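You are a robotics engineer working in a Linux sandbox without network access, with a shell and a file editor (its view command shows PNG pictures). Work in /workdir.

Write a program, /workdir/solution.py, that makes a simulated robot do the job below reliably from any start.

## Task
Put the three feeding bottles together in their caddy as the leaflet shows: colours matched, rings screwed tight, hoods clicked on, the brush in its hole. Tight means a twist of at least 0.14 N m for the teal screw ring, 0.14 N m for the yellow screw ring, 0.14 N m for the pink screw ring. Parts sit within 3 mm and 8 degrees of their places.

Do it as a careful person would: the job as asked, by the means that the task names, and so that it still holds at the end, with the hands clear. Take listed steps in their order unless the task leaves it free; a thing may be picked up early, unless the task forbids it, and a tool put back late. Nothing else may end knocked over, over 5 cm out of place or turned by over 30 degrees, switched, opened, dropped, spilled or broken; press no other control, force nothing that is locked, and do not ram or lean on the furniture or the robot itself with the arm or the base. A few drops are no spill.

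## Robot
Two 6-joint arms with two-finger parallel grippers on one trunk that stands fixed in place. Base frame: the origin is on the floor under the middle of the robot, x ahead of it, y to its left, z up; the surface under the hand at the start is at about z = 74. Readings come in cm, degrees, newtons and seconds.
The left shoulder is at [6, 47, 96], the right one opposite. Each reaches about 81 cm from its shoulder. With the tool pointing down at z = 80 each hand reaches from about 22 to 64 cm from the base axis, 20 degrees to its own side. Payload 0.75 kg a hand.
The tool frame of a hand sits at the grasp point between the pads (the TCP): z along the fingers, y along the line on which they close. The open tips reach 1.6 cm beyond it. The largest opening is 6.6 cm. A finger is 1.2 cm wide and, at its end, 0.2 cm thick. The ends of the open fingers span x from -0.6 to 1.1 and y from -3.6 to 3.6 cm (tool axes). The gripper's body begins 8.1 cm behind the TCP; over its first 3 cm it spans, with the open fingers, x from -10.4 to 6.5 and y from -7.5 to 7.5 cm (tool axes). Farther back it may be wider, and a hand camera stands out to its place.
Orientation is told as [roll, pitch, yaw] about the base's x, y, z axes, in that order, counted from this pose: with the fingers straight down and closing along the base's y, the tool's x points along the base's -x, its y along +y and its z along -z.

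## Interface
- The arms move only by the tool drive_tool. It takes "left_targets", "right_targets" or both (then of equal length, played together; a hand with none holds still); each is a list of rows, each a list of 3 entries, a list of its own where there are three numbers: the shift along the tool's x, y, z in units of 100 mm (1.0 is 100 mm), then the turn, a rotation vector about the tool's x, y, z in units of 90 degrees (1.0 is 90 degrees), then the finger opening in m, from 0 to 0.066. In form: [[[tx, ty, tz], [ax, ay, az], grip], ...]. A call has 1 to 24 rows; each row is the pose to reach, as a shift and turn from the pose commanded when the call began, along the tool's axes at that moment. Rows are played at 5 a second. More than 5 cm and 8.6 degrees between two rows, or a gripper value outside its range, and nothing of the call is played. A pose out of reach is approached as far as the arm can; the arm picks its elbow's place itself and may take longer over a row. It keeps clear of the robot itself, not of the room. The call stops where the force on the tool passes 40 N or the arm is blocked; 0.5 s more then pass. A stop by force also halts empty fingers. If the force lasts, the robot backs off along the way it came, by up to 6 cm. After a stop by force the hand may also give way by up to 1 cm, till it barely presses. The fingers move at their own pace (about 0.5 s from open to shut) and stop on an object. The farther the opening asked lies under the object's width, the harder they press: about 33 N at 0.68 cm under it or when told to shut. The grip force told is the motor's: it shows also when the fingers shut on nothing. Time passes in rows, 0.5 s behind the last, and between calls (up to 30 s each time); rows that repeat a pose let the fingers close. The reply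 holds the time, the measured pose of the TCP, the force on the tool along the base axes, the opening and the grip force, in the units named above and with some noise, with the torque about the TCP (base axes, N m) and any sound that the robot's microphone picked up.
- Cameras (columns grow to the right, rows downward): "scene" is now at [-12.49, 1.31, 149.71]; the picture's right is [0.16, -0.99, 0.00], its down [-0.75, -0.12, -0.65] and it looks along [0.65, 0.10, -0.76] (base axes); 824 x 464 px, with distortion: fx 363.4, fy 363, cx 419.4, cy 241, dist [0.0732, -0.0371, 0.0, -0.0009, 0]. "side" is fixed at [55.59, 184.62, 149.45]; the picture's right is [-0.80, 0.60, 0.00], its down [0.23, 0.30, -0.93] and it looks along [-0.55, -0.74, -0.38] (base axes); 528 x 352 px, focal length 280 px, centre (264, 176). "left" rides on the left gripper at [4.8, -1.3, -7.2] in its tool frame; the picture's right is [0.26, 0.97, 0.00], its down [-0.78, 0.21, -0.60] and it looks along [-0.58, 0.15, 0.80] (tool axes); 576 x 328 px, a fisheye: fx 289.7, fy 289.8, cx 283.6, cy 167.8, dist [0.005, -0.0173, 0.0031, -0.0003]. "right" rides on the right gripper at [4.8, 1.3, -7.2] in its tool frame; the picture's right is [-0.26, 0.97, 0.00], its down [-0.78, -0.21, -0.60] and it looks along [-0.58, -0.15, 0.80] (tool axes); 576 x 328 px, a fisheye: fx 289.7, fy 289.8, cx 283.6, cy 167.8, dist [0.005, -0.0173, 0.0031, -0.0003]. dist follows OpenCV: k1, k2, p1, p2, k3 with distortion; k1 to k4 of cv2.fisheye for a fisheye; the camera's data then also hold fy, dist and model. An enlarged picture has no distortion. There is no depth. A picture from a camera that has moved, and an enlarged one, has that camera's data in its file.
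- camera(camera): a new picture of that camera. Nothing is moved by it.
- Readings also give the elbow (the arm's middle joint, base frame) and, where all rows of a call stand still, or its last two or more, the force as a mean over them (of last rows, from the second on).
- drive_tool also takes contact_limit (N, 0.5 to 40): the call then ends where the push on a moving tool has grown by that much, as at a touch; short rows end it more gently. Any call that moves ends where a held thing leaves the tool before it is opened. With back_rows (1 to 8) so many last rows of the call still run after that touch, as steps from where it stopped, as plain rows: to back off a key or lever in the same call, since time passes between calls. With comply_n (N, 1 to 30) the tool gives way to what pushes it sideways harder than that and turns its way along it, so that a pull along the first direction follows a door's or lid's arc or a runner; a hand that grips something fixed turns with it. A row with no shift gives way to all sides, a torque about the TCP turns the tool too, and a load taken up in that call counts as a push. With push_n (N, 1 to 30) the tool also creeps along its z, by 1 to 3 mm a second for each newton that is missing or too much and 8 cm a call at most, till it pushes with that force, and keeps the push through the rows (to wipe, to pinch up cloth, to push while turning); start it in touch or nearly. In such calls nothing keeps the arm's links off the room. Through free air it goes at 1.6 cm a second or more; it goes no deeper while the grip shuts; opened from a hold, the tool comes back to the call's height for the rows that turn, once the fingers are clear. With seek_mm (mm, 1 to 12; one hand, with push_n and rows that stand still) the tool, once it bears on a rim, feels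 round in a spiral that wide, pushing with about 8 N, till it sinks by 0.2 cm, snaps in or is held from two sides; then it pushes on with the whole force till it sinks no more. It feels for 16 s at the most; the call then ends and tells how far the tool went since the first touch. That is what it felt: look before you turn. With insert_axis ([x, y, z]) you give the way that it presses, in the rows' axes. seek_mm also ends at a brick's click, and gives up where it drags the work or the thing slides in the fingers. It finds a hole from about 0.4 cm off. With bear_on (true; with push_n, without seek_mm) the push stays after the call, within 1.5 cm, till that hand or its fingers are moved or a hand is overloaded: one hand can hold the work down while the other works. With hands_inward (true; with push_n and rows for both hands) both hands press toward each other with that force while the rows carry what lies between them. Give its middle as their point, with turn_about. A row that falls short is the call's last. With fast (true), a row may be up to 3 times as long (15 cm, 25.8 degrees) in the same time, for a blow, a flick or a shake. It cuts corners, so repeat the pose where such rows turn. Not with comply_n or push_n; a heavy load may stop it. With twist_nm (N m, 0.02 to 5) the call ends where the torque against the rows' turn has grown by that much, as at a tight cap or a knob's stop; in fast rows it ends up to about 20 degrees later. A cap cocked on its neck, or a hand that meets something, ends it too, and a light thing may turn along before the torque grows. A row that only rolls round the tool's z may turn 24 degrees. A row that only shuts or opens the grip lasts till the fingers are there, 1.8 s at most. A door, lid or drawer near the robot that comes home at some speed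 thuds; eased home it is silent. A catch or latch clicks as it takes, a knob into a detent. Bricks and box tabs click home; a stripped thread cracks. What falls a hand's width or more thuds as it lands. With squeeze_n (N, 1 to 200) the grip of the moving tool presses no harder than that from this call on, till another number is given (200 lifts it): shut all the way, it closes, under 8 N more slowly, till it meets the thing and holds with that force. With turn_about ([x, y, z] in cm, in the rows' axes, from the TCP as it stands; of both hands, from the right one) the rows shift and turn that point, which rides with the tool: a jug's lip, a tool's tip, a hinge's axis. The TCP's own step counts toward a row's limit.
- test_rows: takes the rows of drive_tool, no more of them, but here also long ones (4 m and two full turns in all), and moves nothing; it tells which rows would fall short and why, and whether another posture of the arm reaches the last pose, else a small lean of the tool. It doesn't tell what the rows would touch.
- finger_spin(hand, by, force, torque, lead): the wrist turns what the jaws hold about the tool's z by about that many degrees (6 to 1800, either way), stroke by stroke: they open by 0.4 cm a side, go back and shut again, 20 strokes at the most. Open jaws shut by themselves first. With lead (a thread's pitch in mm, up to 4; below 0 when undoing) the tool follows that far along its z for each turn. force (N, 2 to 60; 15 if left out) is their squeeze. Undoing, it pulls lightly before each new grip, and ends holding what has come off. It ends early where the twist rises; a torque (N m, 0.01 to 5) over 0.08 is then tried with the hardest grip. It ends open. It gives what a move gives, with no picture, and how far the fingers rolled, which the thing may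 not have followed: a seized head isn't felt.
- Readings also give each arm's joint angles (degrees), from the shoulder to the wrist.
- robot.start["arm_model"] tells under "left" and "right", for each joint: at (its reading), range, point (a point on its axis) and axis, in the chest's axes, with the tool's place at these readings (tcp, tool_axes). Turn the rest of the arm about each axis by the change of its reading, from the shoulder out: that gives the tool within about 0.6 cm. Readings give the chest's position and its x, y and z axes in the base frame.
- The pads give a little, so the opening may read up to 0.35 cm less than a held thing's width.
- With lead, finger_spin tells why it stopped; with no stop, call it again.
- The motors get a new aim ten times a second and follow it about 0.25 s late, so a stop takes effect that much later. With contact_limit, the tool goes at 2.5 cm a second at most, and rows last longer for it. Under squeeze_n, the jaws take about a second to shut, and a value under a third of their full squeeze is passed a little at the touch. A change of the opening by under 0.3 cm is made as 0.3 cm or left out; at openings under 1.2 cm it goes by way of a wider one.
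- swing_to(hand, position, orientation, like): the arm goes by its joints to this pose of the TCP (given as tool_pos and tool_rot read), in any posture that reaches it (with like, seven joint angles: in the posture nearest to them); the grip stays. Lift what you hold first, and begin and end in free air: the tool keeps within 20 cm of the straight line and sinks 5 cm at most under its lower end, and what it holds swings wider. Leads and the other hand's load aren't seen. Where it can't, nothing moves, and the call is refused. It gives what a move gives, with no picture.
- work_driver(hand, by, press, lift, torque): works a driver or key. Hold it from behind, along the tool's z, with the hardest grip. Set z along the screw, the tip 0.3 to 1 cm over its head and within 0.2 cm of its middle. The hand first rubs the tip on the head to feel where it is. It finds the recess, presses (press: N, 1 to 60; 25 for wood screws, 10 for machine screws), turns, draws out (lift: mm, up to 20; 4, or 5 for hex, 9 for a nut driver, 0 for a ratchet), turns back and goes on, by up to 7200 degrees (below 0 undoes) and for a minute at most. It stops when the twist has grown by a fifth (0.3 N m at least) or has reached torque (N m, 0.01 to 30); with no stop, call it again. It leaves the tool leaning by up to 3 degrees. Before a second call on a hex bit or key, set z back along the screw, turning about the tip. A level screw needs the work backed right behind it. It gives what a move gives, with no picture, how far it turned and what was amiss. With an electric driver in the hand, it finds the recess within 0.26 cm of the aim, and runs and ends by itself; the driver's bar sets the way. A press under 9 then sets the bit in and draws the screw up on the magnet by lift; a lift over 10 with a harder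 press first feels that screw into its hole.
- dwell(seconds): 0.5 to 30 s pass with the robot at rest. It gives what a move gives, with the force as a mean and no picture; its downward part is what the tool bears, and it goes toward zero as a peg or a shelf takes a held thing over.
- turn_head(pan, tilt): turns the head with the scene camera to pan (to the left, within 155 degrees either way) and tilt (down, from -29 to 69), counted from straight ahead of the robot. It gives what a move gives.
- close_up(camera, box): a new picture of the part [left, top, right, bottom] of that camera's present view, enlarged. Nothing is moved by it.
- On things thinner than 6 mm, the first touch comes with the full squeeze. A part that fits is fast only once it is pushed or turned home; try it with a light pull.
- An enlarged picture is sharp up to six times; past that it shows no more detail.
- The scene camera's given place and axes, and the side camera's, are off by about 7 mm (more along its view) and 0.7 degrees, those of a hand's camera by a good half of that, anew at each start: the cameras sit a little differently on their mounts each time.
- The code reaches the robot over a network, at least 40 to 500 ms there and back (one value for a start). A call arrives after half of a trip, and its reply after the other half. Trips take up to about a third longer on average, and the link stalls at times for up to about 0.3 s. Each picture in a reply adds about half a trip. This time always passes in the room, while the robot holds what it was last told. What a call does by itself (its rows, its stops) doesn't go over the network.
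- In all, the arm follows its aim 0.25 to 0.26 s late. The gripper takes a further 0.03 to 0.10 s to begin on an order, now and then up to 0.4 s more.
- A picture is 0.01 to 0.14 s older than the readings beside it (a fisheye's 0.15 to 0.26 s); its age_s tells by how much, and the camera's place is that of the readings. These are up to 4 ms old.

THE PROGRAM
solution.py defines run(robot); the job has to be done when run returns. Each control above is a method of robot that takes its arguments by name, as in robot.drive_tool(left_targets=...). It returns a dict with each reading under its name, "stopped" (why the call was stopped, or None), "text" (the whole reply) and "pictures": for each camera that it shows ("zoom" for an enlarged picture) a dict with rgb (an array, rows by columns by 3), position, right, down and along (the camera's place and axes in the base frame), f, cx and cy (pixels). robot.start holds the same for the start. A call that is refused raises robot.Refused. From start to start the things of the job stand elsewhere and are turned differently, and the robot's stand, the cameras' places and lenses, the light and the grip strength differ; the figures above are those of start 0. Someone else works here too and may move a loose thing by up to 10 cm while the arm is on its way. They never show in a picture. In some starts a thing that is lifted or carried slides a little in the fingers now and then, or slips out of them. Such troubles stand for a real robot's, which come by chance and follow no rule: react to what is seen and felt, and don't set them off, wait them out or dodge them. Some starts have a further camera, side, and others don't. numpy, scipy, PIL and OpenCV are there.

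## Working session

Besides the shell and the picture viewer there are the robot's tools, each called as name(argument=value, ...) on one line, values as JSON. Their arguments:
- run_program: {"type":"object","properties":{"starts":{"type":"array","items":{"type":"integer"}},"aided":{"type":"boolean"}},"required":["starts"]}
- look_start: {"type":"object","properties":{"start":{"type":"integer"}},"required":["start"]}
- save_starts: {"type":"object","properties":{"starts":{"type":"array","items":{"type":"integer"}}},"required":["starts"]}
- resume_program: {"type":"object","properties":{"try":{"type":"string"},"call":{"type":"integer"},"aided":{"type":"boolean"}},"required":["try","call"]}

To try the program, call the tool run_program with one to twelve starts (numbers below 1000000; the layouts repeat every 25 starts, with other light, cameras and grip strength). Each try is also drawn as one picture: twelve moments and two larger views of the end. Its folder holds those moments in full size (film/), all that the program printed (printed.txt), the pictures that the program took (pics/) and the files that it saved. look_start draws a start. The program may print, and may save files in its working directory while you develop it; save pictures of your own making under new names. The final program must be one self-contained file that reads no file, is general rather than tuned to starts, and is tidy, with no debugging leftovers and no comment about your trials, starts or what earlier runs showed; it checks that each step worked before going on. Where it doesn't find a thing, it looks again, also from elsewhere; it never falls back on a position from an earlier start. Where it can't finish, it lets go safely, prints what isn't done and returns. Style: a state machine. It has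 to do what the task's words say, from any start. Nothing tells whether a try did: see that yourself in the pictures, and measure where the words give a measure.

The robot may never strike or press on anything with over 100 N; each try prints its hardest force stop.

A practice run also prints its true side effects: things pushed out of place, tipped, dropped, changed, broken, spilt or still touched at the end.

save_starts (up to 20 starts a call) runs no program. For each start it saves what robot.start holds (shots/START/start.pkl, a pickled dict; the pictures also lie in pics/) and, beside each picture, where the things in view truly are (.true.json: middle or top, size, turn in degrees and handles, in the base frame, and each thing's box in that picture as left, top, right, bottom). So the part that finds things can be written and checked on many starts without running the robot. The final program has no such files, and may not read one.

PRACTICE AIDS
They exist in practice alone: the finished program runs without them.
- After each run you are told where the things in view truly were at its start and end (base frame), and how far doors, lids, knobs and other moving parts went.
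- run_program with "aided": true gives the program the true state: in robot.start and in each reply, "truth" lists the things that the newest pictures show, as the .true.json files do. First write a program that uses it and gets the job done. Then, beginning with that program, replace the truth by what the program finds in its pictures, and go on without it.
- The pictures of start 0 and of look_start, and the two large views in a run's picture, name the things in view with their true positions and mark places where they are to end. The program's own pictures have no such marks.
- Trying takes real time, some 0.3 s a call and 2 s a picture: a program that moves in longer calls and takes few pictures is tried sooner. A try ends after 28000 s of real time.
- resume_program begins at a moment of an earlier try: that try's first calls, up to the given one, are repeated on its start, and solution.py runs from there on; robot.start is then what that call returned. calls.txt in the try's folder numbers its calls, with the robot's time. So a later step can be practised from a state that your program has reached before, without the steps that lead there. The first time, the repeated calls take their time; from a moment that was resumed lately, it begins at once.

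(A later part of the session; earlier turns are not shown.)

```bash
cd /workdir && cat src/f_plan.py src/g_job.py
```

```text
# ---------------------------------------------------------------- planning

def hand_balls(arm, opening):
    """Balls (x, y, z, radius) in tool axes that fill the hand; those of its body include a margin."""
    levels = FINGER.reshape(3, 4, 3)[::-1]
    balls = []
    for z in (1.47, 1.0, 0.35, -0.6, -1.9, -3.6):
        (back, inner), (front, outer) = [[np.interp(z, levels[:, 0, 2], levels[:, corner, axis]) for axis in (0, 1)]
                                         for corner in (0, 3)]
        radius = (outer - inner) / 2
        balls += [[x, side * (opening / 2 + inner + radius), z, radius]
                  for x in np.linspace(back + radius, front - radius, 3) for side in (1, -1)]
    balls += [[x, side * (opening / 2 + 1.6), -6.3, 1.8] for x in (-1.6, 0.6) for side in (1, -1)]
    balls += [[x, y, -9.2, 2.0] for x in (-2.3, 1.3) for y in np.linspace(-6.3, 6.3, 7)]
    balls += [[5.1, -1.3 * arm.side, -7.5, 2.3], [3.8, -1.3 * arm.side, -10, 2.3]]
    balls += [[x, 0, -11.4, 3.4] for x in (-9.7, -7, -4)] + [[0, 0, z, 4.2] for z in (-13, -16.5, -20)]
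    return np.array(balls)


class Hold:
    """A way to hold a part. The fingers close across its axis; slant is their angle from that axis.

    Their tips reach past the axis by depth. Where they come from the part's top they stay above its
    height low, from its bottom under high; with low equal to high they aim at that height."""

    def __init__(self, slant, roll, low, high, depth, width, play, cost, seats):
        axes = pointing(0, slant, roll)
        reach = depth * math.cos(math.radians(slant)) + 0.65 * math.sin(math.radians(slant)) * np.sign(90.1 - slant)
        self.height = (low if slant <= 90 else high) + reach * (low != high)
        self.tool = pose(axes, self.height * UP - axes @ [0.2, 0, 1.6 - depth])
        self.slant, self.roll, self.width, self.cost, self.seats = slant, roll, width, cost, seats
        self.opening = min(width + play, FULL_OPENING)


def holds_on(low, high, depth, width, slants, best, cost=0.0, seats=(0, 180), play=1.8):
    return [Hold(slant, roll, low, high, depth, width, play, cost + abs(slant - best) / 25 + roll / 180,
                 roll in seats and slant < 80) for slant in slants for roll in (0, 180)]


def tight_holds(heights, width, slants, depth=0.5):
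    return [hold for height in heights
            for hold in holds_on(height, height, depth, width, range(*slants, 5), 90, 3.0, (), 1.0)]


STEEP = (0, 15, 25, 35, 45, 55, 65)
HOLDS = {
    "bottle": (holds_on(4.9, 8.0, 1.5, 5.4, (25, 35, 45, 55, 65, 75, 90, 105, 120, 135), 40, seats=[0])
               + holds_on(2.5, 5.0, 1.2, 5.4, (45, 60, 75, 90, 105, 120, 130, 140), 90, 0.5, ())),
    "vent": (holds_on(6.62, 7.5, 0.7, 2.1, STEEP, 30)
             + holds_on(6.35, 6.35, 0.7, 4.0, (30, 45, 60, 75, 90, 105, 120, 135), 75, 1.0, (), 1.4)
             + holds_on(3.6, 3.6, 0.5, 0.8, (70, 80, 90, 100, 110, 120, 135), 90, 1.5, (), 1.3)),
    "teat": (holds_on(0.45, 1.4, 0.9, 2.96, STEEP, 25)
             + holds_on(2.6, 3.9, 0.6, 1.15, (50, 70, 90, 110), 60, 2.5)),
    "ring": holds_on(0.35, 2.0, 0.9, 5.16, STEEP + (115, 135, 150), 25),
    "hood": holds_on(0.6, 3.0, 1.0, 5.1, STEEP + (115, 135, 150), 25),
    "brush": holds_on(4.0, 6.0, 1.2, 1.2, (35, 45, 55, 65, 75, 90, 110, 130), 45),
}
# Shallower holds for getting a part out of a tight corner.
TIGHT_HOLDS = {
    "bottle": tight_holds((2.0, 4.0, 7.0), 5.4, (30, 150), 0.8),
    "vent": (tight_holds([7.3], 2.1, (20, 70)) + tight_holds([6.35], 4.0, (20, 150))
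             + tight_holds((2.5, 3.5, 4.2), 0.8, (55, 145), 0.4)),
    "teat": tight_holds([1.2], 2.96, (0, 70)) + tight_holds([3.3], 1.15, (15, 130)),
    "ring": tight_holds([1.55], 5.16, (0, 180)) + tight_holds([2.55], 4.4, (20, 60), 0.4),
    "hood": tight_holds((1.6, 2.2), 5.1, (0, 180), 0.6),
    "brush": tight_holds((3.0, 5.0), 1.2, (40, 140)),
}
STANDOFF = 7.0
RELAY_RESTS = {"bottle": (0, 90), "vent": (75,), "teat": (0,), "ring": (0,), "hood": (0,), "brush": (88,)}
RELAY_COST = 6.0
WHOLE_BOTTLE = Shape([(0, 0), (2.7, 0), (2.7, 14), (1.7, 15.4), (0, 15.4)])


class Planner:
    """Chooses holds, places to set a part down on its way, and paths."""

    def __init__(self, scene, arms):
        self.scene, self.arms = scene, arms

    def grasp_cost(self, arm, hold, tools, part, place, rise):
        """How awkward it is to take or leave a part at a place from these tool poses; infinite if it cannot be."""
        cost = np.full(len(tools), np.inf)
        able = np.flatnonzero((tools[:, 2, 2] < -0.2) & (arm.ease(tools) > 0))
        if len(able):
            tools, balls = tools[able], hand_balls(arm, hold.opening)
            ease = arm.ease(np.stack([tools, backed(tools, STANDOFF), shifted(tools, rise * UP)])).min(0)
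            points = apply(np.stack([backed(tools, d) for d in (0, 1.5, 3.5, 6)]), balls[:, :3])
            room = (self.scene.clearance(points, [part, "table", "mat"]) - balls[:, 3]).min((0, 2))
            own = (BODIES[part.kind].distance(apply(inverse(place), points)) - balls[:, 3]).min((0, 2))
            ground = (self.scene.height(points[0]) - balls[:, 3]).min(1)
            awkward = (6 * np.maximum(1 - room, 0) ** 2 + 8 * np.maximum(0.25 - ground, 0)
                       + 20 * np.maximum(0.08 - own, 0) + np.maximum(1 - ease, 0)
                       + abs(arm.joints_for(tools)[0][:, 3]) / 80 + 2 * abs(tools[:, 2, 1]))
            cost[able] = np.where((ease > 0) & (np.min([room, ground, own], 0) > -0.3), awkward, np.inf)
        return cost

    def grasps(self, part, place, holds, rise=3.0, step=10):
        """For each arm and hold, the least cost of a grasp at a place and its tool pose."""
        costs = np.zeros((len(self.arms), len(holds)))
        tools = np.zeros(costs.shape + (4, 4))
        around = place @ pose(about(2, np.arange(0, 360, step)))
        for (i, arm), (j, hold) in itertools.product(enumerate(self.arms), enumerate(holds)):
            cost = self.grasp_cost(arm, hold, around @ hold.tool, part, place, rise) + hold.cost / 2
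            costs[i, j], tools[i, j] = cost.min(), around[cost.argmin()] @ hold.tool
        return costs, tools

    def openings(self, part):
        """The holds that come into question for a part as it lies, and their costs for each arm."""
        holds = HOLDS[part.kind]
        costs = self.grasps(part, part.pose, holds, step=5)[0]
        if costs.min() > 5:
            tight = self.grasps(part, part.pose, TIGHT_HOLDS[part.kind], step=5)[0]
            best = np.argsort(tight.min(0))[:10]
            holds, costs = holds + [TIGHT_HOLDS[part.kind][k] for k in best], np.c_[costs, tight[:, best]]
        return holds, costs

    def free_places(self, part, count=5):
        """Poses in which a part can be set down with room round it."""
        scene = self.scene
        spots = np.array([scene.spot(x, y) for x in np.arange(-17, 2, 2.0) for y in np.arange(-32, 29, 2.0)])
        room = scene.clearance(spots + UP, [part, "table", "mat"], 8.0)
        merit = room - 0.04 * norm((spots - [40, 0, 0])[:, :2])
        places = []
        for _ in range(count):
            best = np.argmax(merit)
            merit[norm(spots - spots[best]) < 9] = -np.inf
            for tilt in RELAY_RESTS[part.kind]:
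                for azimuth in range(0, 360, 30) if tilt else [0]:
                    place = resting(part.kind, spots[best], tilt, azimuth)
                    skin = apply(place, SKINS[part.kind])
                    if (scene.clearance(skin, [part, "table", "mat"]).min() > 1.0
                            and scene.local(skin)[:, 0].min() > MAT_LOW[0]):
                        places.append(place)
        return places

    def walled_in(self, part, seats):
        """Whether the bottles, once they stand at their seats, would be in the way of taking a part."""
        posts, now = self.scene.posts, self.openings(part)[1].min()
        self.scene.posts = posts + [(WHOLE_BOTTLE, seat) for seat in seats]
        later = self.openings(part)[1].min()
        self.scene.posts = posts
        return later > now + 2

    def first_move(self, part, seat, rise, shunned, aside=False):
        """The first move of the cheapest way to a seat: (arm, hold, place to put the part), or None.

        shunned lists the arms and holds that have failed. With aside, that move only sets the part down in the open."""
        holds, start = self.openings(part)
        start += [[shunned.count((arm, hold)) * 3 for hold in holds] for arm in self.arms]
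        places = [seat]
        costs = [self.grasps(part, seat, holds, rise)[0] + [0 if hold.seats else np.inf for hold in holds]]
        if aside or (start + costs[0]).min() > RELAY_COST + 2:
            places += self.free_places(part)
            costs += [self.grasps(part, place, holds)[0] for place in places[1:]]
        costs = np.array(costs)
        steps = (costs[:, None] + costs[None]).min((2, 3)) + RELAY_COST
        onward = np.r_[0, np.full(len(places) - 1, np.inf)]
        for _ in range(3):
            onward = np.minimum(onward, (steps + onward).min(1))
        total = start + costs + onward[:, None, None]
        total[0] += np.inf if aside else 0
        k, i, j = np.unravel_index(total.argmin(), total.shape)
        self.total = total.min()
        return (self.arms[i], holds[j], places[k]) if np.isfinite(total.min()) else None

    # -- paths and places to look from

    def room(self, balls, tools, without=()):
        """How near balls that ride with the tool come to anything, for each tool pose."""
        return (self.scene.clearance(apply(tools, balls[:, :3]), without) - balls[:, 3]).min(-1)

    def route(self, arm, goal, balls, without=()):
        """Joint angles to pass on the way to a goal. The arm rears up at the shoulder as far as it needs to."""
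        start, end = arm.q, arm.joints_for(goal)[0]
        ends = self.room(balls, arm.tool_at(np.array([start, end])), without)
        rear = np.array([0, -1.0, 0, 0, 0, 0])
        best, most = None, -np.inf
        for first, last in sorted(itertools.product((0, 5, 11, 18, 27, 38, 50), repeat=2), key=sum):
            corners = [start] + [start + first * rear] * (first > 0) + [end + last * rear] * (last > 0) + [end]
            tools = arm.tool_at(np.vstack([np.linspace(a, b, int(abs(b - a).max() / 2.5) + 2)
                                           for a, b in zip(corners, corners[1:])]))
            away = norm(tools[:, None, :3, 3] - tools[[0, -1], :3, 3])
            wanted = np.minimum((np.minimum(ends, 1.0) - 0.3 + 0.15 * away).min(1), 1.5)
            spare = (self.room(balls, tools, without) - wanted).min()
            if spare > most:
                best, most = corners[1:], spare
            if spare > 0:
                break
        return best

    def viewpoints(self, arm, target, distances, balls, rolls=(0,), without=()):
        """Tool poses with room round them that look at a target, and the camera's places there."""
        tools = np.vstack([looking_at(arm, target, distance, np.arange(-180, 180, 10), tilt, roll)
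                           for distance in distances for tilt in range(0, 70, 10) for roll in rolls])
        tools = tools[(arm.ease(tools) > 0.3) & (abs(arm.joints_for(tools)[0][:, 3]) < 70)]
        tools = tools[self.room(balls, tools, without) > 1.5]
        return tools, (tools @ arm.camera_mount())[:, :3, 3]


# ---------------------------------------------------------------- the job

WORK_TOP = 74.0
CADDY_TOP = WORK_TOP - MAT_LOW[2]


def in_short_order(arm, tools):
    """Numbers of the tool poses, each time going on to the nearest."""
    q, at, left, order = arm.joints_for(tools)[0], arm.q, list(range(len(tools))), []
    while left:
        order.append(left.pop(int(np.argmin(norm(q[left] - at)))))
        at = q[order[-1]]
    return order


class Job:
    """The state machine. Each state is a method that gives the next state."""

    def __init__(self, robot):
        self.robot = robot
        self.arms = [Arm(robot, name) for name in HANDS]
        self.scene = Scene(pose(position=[53, 0, CADDY_TOP]))
        self.planner = Planner(self.scene, self.arms)
        self.sightings = []
        self.colours = None
        self.rounds = 0

    # -- moving and looking

    def travel(self, arm, goal):
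        for other in self.arms:
            if other is not arm:
                self.park(other)
        self.go(arm, goal)

    def go(self, arm, goal):
        path, at = [], arm.q
        for corner in self.planner.route(arm, goal, hand_balls(arm, arm.gap)):
            path += list(arm.joint_path(at, corner))
            at = corner
        stopped = arm.follow(path)
        if stopped:
            raise Setback(f"the {arm.name} arm was stopped on its way: {stopped}")

    def park(self, arm):
        rest = pose(pointing(0, 0), [28, 47 * arm.side, 112])
        if arm.aim is None:
            arm.swing(rest)
        elif gap_between(arm.tool, rest)[0] > 5:
            self.go(arm, rest)

    def look(self, arm, points, margin=6):
        arm.note(self.robot.dwell(seconds=0.5))
        return photograph(arm, points, margin)

    def sight(self, arm, margin=12):
        """Look at the caddy and calibrate on it; gives the view, or None if the caddy was not found."""
        view = self.look(arm, apply(self.scene.caddy, CADDY_CORNERS), margin)
        found = sight_caddy(view, CADDY_TOP)
        if found is None:
            return None
        camera, info, self.colours = found
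        if not any(other.arm is arm for other, _, _ in self.sightings):
            arm.white = white_of(view, camera)
        caddy = self.scene.caddy
        if not self.sightings:
            caddy = view.camera @ inverse(camera)
            caddy = pose(about(2, math.degrees(math.atan2(caddy[1, 0], caddy[0, 0]))), caddy[:3, 3])
        self.sightings.append((view, camera, info))
        caddy[2, 3] = CADDY_TOP
        self.scene.anchor(calibrate(self.arms, self.sightings, caddy)[0])
        return view

    # -- states

    def begin(self):
        for arm in self.arms:
            self.park(arm)
        return self.find_caddy

    def find_caddy(self):
        for arm in self.arms:
            for distance, azimuth, tilt in itertools.product((42, 36, 48), (40, 25, 55), (25, 15)):
                tool = looking_at(arm, self.scene.caddy[:3, 3], distance, -azimuth * arm.side, tilt, 30 * arm.side)
                if arm.ease(tool) > 0:
                    self.travel(arm, tool)
                    if self.sight(arm, 60):
                        break
            else:
                raise Setback("the caddy was not found")
            self.learn(arm)
        return self.survey

    def learn(self, arm, count=13):
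        """Calibrate an arm on the caddy, from postures that differ as much as they can."""
        tools = self.planner.viewpoints(arm, self.scene.spot(-1, -2, 0), (28, 33, 40), hand_balls(arm, arm.gap),
                                        (-135, -90, -45, 0, 45, 90, 135, 180))[0]
        tools = tools[angle(tools[:, :3, 2], -UP) < 55]
        q = arm.joints_for(tools)[0] / [15, 12, 25, 35, 25, 90]
        chosen = [int(np.argmin(norm(q - q.mean(0))))]
        while len(chosen) < count:
            chosen.append(int(np.argmax(norm(q[:, None] - q[chosen]).min(1))))
        for k in in_short_order(arm, tools[chosen]):
            self.travel(arm, tools[chosen[k]])
            self.sight(arm)

    def survey(self):
        """Look over the whole work place, every part of it from two sides."""
        views = []
        for arm in self.arms[::-1]:
            shots = []
            for x, y, swing in itertools.product((-13, 11), (9, 32), (-1, 1)):
                target = self.scene.spot(x, y * arm.side - 2)
                tools, eyes = self.planner.viewpoints(arm, target, [44], hand_balls(arm, arm.gap))
                outward = about(2, swing * (45 + 17 * self.rounds)) @ unit((target - arm.shoulder) * [1, 1, 0])
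                shots.append((tools[np.argmin(angle(target - eyes, 0.6 * outward - UP))], target))
            for k in in_short_order(arm, np.array([tool for tool, _ in shots])):
                self.travel(arm, shots[k][0])
                views.append(self.look(arm, ball(shots[k][1], 21)))
        self.rounds += 1
        self.scene.boxes.pop("unseen", None)
        self.scene.find_leaflet(views)
        self.scene.observe(views)
        return None

    def run(self):
        state = self.begin
        while state:
            state = state()


def run(robot):
    Job(robot).run()
```

```bash
cd /workdir && cat src/c_view.py
```

```text
# ---------------------------------------------------------------- pictures

def picture_pose(picture):
    u, _, v = np.linalg.svd(np.c_[picture["right"], picture["down"], picture["along"]])
    return pose(u @ v, picture["position"])


def lens_pixels(lens, points):
    """Pixels of points in a camera's own axes."""
    x, y, z = np.moveaxis(points, -1, 0)
    if "dist" in lens:
        r = np.maximum(np.hypot(x, y), 1e-9)
        theta = np.arctan2(r, z)
        scale = theta * np.polyval([*lens["dist"][3::-1], 1], np.minimum(theta, 1.4) ** 2) / r
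    else:
        scale = 1 / np.maximum(z, 0.3)
    return np.stack([lens["cx"] + lens["f"] * scale * x, lens["cy"] + lens["f"] * scale * y], -1)


# The corners of the finger on the +y side, in tool axes, with the jaws shut.
FINGER = np.array([[x, y, z] for z, xs, ys in ((1.6, (-0.5, 0.85), (0, 0.25)), (-2.5, (-2.3, 2.2), (0.3, 2.2)),
                                              (-4.6, (-3.0, 2.6), (0.5, 2.7))) for x in xs for y in ys])


class View:
    """An enlarged, undistorted picture from a hand camera."""

    def __init__(self, arm, picture):
        self.arm, self.rgb = arm, picture["rgb"]
        self.lens = {key: picture[key] for key in ("f", "cx", "cy")}
        self.q = arm.backward(picture_pose(picture) @ inverse(arm.mount))[0]
        self.gap = arm.gap
        self.outlines = {}
        self.update()

    def hsv(self):
        balanced = (self.rgb / (255 * self.arm.white)).astype(np.float32)
        return cv2.split(cv2.cvtColor(cv2.GaussianBlur(balanced, (0, 0), 0.8), cv2.COLOR_RGB2HSV))

    def blind(self):
        """Where the hand's own fingers hide the view."""
        mask = np.zeros(self.rgb.shape[:2], np.uint8)
        for side in (1, -1):
            corners = (FINGER[:, None] + ball([0, self.gap / 2, 0], 0.2)).reshape(-1, 3) * [1, side, 1]
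            pixels = np.clip(self.pixels(apply(self.tool, corners)), -3e4, 3e4)
            cv2.fillConvexPoly(mask, cv2.convexHull(pixels.astype(np.int32)), 1)
        return mask > 0

    def readable(self):
        """Where there is light enough to tell a colour."""
        return ~self.blind & (self.hsv[2] > 0.13)

    def masks(self):
        """Where each colour shows."""
        hue, saturation, _ = self.hsv

        def within(low, high, least):
            return (hue > low) & (hue < high) & (saturation > least) & self.readable

        def cleaned(mask):
            return cv2.morphologyEx(mask.astype(np.uint8), cv2.MORPH_OPEN, np.ones((3, 3))) > 0

        warm, golden = within(27, 62, 0.3), hue + 35 * saturation > 63
        orange = cleaned(within(8, 29, 0.5) & (hue < 9 + 28 * saturation))
        tan = cleaned(warm & ~golden & ~orange)
        return {"teal": cleaned(within(150, 192, 0.3)), "pink": cleaned(within(315, 358, 0.24)),
                "yellow": cleaned(warm & ~tan & ~orange & (saturation > 0.38)), "tan": tan, "orange": orange,
                "purple": cleaned(within(232, 285, 0.18))}

    def sharp(self):
        """Where the colour changes abruptly, away from the fingers."""
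        smooth = cv2.GaussianBlur(self.rgb.astype(np.float32), (0, 0), 1.2)
        change = norm(np.concatenate([cv2.Sobel(smooth, -1, 1, 0), cv2.Sobel(smooth, -1, 0, 1)], -1)) / 8
        near_fingers = cv2.dilate(self.blind.astype(np.uint8), np.ones((5, 5))) > 0
        return (change > 1.5 + 0.015 * norm(smooth)) & ~near_fingers

    def outline(self, mask):
        """The places between the pixels where the patches of a mask end at a sharp edge."""
        if id(mask) not in self.outlines:
            whole = filled(mask)
            across = np.argwhere((whole[:, 1:] != whole[:, :-1]) & self.sharp[:, 1:]) + [0, 0.5]
            down = np.argwhere((whole[1:] != whole[:-1]) & self.sharp[1:]) + [0.5, 0]
            self.outlines[id(mask)] = mask, np.vstack([across, down])[:, ::-1]
        return self.outlines[id(mask)][1]

    def update(self):
        """Take the camera's pose from the arm's present calibration."""
        self.tool = self.arm.tool_at(self.q)
        self.camera = self.tool @ self.arm.camera_mount()
        self.eye = self.camera[:3, 3]

    def pixels(self, points, camera=None):
        camera = self.camera if camera is None else camera
        return lens_pixels(self.lens, (points - camera[:3, 3]) @ camera[:3, :3])

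    def rays(self, pixels):
        flat = (np.asarray(pixels, float) - [self.lens["cx"], self.lens["cy"]]) / self.lens["f"]
        return unit(np.concatenate([flat, np.ones_like(flat[..., :1])], -1) @ self.camera[:3, :3].T)

    def on_level(self, pixels, height):
        rays = self.rays(pixels)
        return self.eye + rays * (height - self.eye[2]) / np.minimum(rays[..., 2:], -1e-3)

    def inside(self, pixels, border=0):
        size = np.array(self.rgb.shape[1::-1])
        return np.all((pixels >= border) & (pixels <= size - 1 - border), -1)

    def shows(self, mask, pixels):
        """The mask at these pixels; false outside the picture."""
        at = np.clip(np.round(pixels), 0, np.array(mask.shape[::-1]) - 1).astype(int)
        return mask[at[..., 1], at[..., 0]] & self.inside(pixels)

    @staticmethod
    def sample(image, pixels):
        return map_coordinates(image, [pixels[..., 1], pixels[..., 0]], order=1, mode="nearest")


def photograph(arm, points, margin=6):
    """A picture of the part of the hand camera's view that holds the points."""
    whole = arm.robot.start["pictures"][arm.name]
    camera = arm.tool @ arm.camera_mount()
    pixels = lens_pixels(whole, (points - camera[:3, 3]) @ camera[:3, :3])
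    size = np.array(whole["rgb"].shape[1::-1])
    low = np.clip(pixels.min(0) - margin, 0, size - 50)
    high = np.clip(pixels.max(0) + margin, low + 50, size)
    reply = arm.robot.close_up(camera=arm.name, box=[int(v) for v in (*low, *high)])
    return View(arm, reply["pictures"]["zoom"])


def looking_at(arm, target, distance, azimuth, tilt, roll=0.0):
    """The tool pose that shows a target just beyond the finger tips, at that distance."""
    axes = pointing(azimuth, tilt, roll)
    sight = unit([-0.27, 0.07 * arm.side, 1])
    return pose(axes, target - axes @ (arm.mount[:3, 3] + distance * sight))


def filled(mask):
    """The mask with its holes closed."""
    outlines, _ = cv2.findContours(mask.astype(np.uint8), cv2.RETR_EXTERNAL, cv2.CHAIN_APPROX_SIMPLE)
    return cv2.drawContours(np.zeros(mask.shape, np.uint8), outlines, -1, 1, -1) > 0


def ball(centre, radius):
    return np.asarray(centre) + radius * unit([p for p in itertools.product((-1, 0, 1), repeat=3) if any(p)])


# ---------------------------------------------------------------- the caddy

# In the caddy's axes: origin on its top at the middle hole, x away from the dots, y along the row.
HOLE_PITCH, HOLE_RADIUS = 8.5, 2.757
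DOT_X, DOT_RADIUS = -3.983, 0.79
BRUSH_HOLE_Y, BRUSH_HOLE_RADIUS = -15.1, 0.652
CADDY_LOW, CADDY_HIGH = np.array([-5.31, -17.51, -3.0]), np.array([4.12, 12.9, 0.0])
DOTS = np.array([[DOT_X, i * HOLE_PITCH, 0] for i in (1, 0, -1)])
CADDY_CORNERS = np.array([[x, y, 0] for x, y in ((CADDY_LOW[0], CADDY_LOW[1]), (CADDY_LOW[0], CADDY_HIGH[1]),
                                                 (CADDY_HIGH[0], CADDY_HIGH[1]), (CADDY_HIGH[0], CADDY_LOW[1]))])
COLOURS = ("teal", "yellow", "pink")


def caddy_outline():
    """Points on the edges of the caddy's white top, and their directions into the white."""
    points, inward = [], []
    circles = [([0, dot[1], 0], HOLE_RADIUS, 32) for dot in DOTS] + [(dot, DOT_RADIUS, 20) for dot in DOTS]
    for centre, radius, count in circles + [([0, BRUSH_HOLE_Y, 0], BRUSH_HOLE_RADIUS, 16)]:
        out = about(2, np.arange(count) * 360 / count)[:, :, 0]
        points.append(centre + radius * out)
        inward.append(out)
    for a, b in zip(CADDY_CORNERS, np.roll(CADDY_CORNERS, -1, 0)):
        shares = np.linspace(0.03, 0.97, int(2 * norm(b - a)))[:, None]
        points.append(a + shares * (b - a))
        inward.append(np.tile(unit(np.cross(b - a, UP)), (len(shares), 1)))
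    return np.vstack(points), np.vstack(inward)


CADDY_EDGES, CADDY_INWARD = caddy_outline()


def coloured_dots(view):
    """Round coloured patches on white, as (colour, pixel, area)."""
    hue, saturation, _ = view.hsv
    found = []
    for colour, middle in zip(COLOURS, (172, 47, 338)):
        mask = (abs((hue - middle + 180) % 360 - 180) < 22) & (saturation > 0.27)
        count, labels, stats, centres = cv2.connectedComponentsWithStats(mask.astype(np.uint8))
        for i in range(1, count):
            if 30 < stats[i, 4] < 5000:
                patch = (labels == i).astype(np.uint8)
                rim = cv2.dilate(patch, np.ones((9, 9))) > cv2.dilate(patch, np.ones((5, 5)))
                if np.median(saturation[rim]) < 0.24:
                    found.append((colour, centres[i], stats[i, 4]))
    return found


def row_of_dots(view, height, radius, pitch):
    """Three evenly spaced dots of the three colours: the row's pose, its colours from the left, its places."""
    dots = []
    for colour, pixel, area in coloured_dots(view):
        place = view.on_level(pixel, height)
        across, down = view.on_level(pixel + np.eye(2), height) - place
        if 0.5 < area * norm(np.cross(across, down)) / (math.pi * radius ** 2) < 2.2:
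            dots.append((colour, place))
    best, least = None, 0.29 * pitch
    for row in itertools.permutations(dots, 3):
        a, b, c = (place for _, place in row)
        if len({colour for colour, _ in row}) == 3 and a[1] > c[1]:
            error = abs(norm(a - c) / 2 - pitch) + 1.5 * norm(a + c - 2 * b)
            if error < least:
                along = unit(a - c)
                axes = np.c_[np.cross(along, UP), along, UP]
                best, least = (pose(axes, b), [colour for colour, _ in row], np.array([a, b, c])), error
    return best


def camera_by_caddy(view, camera, reach=(14, 8, 4, 2)):
    """Refine a camera pose, given in the caddy's axes, on the caddy's edges.

    Gives the pose and the information on it, or None where the edges do not fit."""
    white = view.rgb.min(2).astype(np.float32)
    for width in reach:
        at = view.pixels(CADDY_EDGES, camera)
        along = unit(view.pixels(CADDY_EDGES + 0.01 * np.cross(CADDY_INWARD, UP), camera) - at)
        normal = along[:, ::-1] * [1, -1]
        normal *= np.sign(np.sum((view.pixels(CADDY_EDGES + 0.01 * CADDY_INWARD, camera) - at) * normal, 1))[:, None]
        offsets = np.arange(-width - 2, width + 2.1, 0.5)
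        lines = at[:, None] + offsets[:, None] * normal[:, None]
        shade = sum(view.sample(white, lines + k * along[:, None]) for k in (-1, 0, 1)) / 3
        seen = view.inside(lines).all(1)
        if seen.sum() < 100:
            return None
        level = np.median(shade[seen, -1])
        rise = (shade[:, 3:-2] - shade[:, :-5]) * (shade[:, 5:] > 0.88 * level)
        seen &= rise.max(1) > 0.04 * level
        edge = at + (offsets[0] + 0.75 + 0.5 * peak_of(shade[:, 3:-2] - shade[:, :-5], rise.argmax(1)))[:, None] * normal
        if seen.sum() < 100:
            return None

        def misses(step):
            return np.sum((view.pixels(CADDY_EDGES[seen], nudged(camera, step)) - edge[seen]) * normal[seen], 1)

        step = np.zeros(6)
        for _ in range(3):
            weight = 1 / np.hypot(misses(step) / (0.2 * width), 1)
            step, info = gauss_newton(lambda s: weight * misses(s), step, 1)
        miss = abs(misses(step))
        camera = nudged(camera, step)
    return (camera, info) if np.median(miss) < 0.35 and (miss < 0.6).sum() > 130 else None


def peak_of(rows, index):
    """The place of each row's peak near its index, between the samples."""
    index = np.clip(index, 1, rows.shape[1] - 2)
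    a, b, c = (rows[np.arange(len(rows)), index + k] for k in (-1, 0, 1))
    return index + np.clip(0.5 * (a - c) / np.minimum(a - 2 * b + c, -1e-6), -1, 1)


def sight_caddy(view, top):
    """Find the caddy in a picture: the camera's pose in the caddy's axes, its information, the colours."""
    rough = row_of_dots(view, top, DOT_RADIUS, HOLE_PITCH)
    if rough is None:
        return None
    row, colours, places = rough
    camera, pixels = shifted(inverse(row) @ view.camera, DOTS[1]), view.pixels(places)
    step, _ = gauss_newton(lambda s: np.r_[(view.pixels(DOTS, nudged(camera, s)) - pixels).ravel(),
                                           s[:3] / 3, s[3:] / 3], np.zeros(6), 4)
    fit = camera_by_caddy(view, nudged(camera, step))
    return fit and (*fit, colours)


def white_of(view, camera):
    """The camera's colour cast, from the caddy's white top."""
    pixels = view.pixels(CADDY_EDGES + 0.3 * CADDY_INWARD, camera)
    colours = np.stack([view.sample(view.rgb[..., i].astype(float), pixels[view.shows(~view.blind, pixels)])
                        for i in range(3)], -1)
    return np.median(colours / np.maximum(colours[:, 1:2], 1), 0)


def calibrate(arms, sightings, caddy):
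    """Fit the arms' calibrations and the caddy's pose to sightings (view, camera in caddy, information)."""
    size = len(CALIBRATION_SPREAD)
    model_noise = np.diag([0.035] * 3 + [0.05] * 3) ** 2
    weights = [np.linalg.cholesky(np.linalg.inv(0.3 * np.linalg.inv(info) + model_noise)).T
               for _, _, info in sightings]
    spread = np.r_[20, 20, 0.4, 10, np.tile(CALIBRATION_SPREAD, len(arms))]

    def placed(x):
        return nudged(caddy, np.r_[x[:3], 0, 0, x[3]])

    def misses(x):
        out = []
        for i, arm in enumerate(arms):
            own = [k for k, s in enumerate(sightings) if s[0].arm is arm]
            if own:
                c = x[4 + i * size:4 + (i + 1) * size]
                told = (inverse(placed(x)) @ arm.tool_at(np.array([sightings[k][0].q for k in own]), c)
                        @ arm.camera_mount(c))
                seen = np.array([sightings[k][1] for k in own])
                steps = np.c_[told[:, :3, 3] - seen[:, :3, 3],
                              turn_of(told[:, :3, :3] @ np.swapaxes(seen[:, :3, :3], 1, 2))]
                out += [weights[k] @ step for k, step in zip(own, steps)]
        return np.array(out)

    x = np.r_[np.zeros(4), np.concatenate([arm.calibration for arm in arms])]
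    trust = np.ones((len(sightings), 1))
    for _ in range(5):
        x, _ = gauss_newton(lambda v: np.r_[(trust * misses(v)).ravel(), v / spread], x, 1)
        trust = 1 / np.hypot(norm(misses(x)) / 4, 1)[:, None]
    for i, arm in enumerate(arms):
        arm.calibration = x[4 + i * size:4 + (i + 1) * size]
    return placed(x), norm(misses(x))
```

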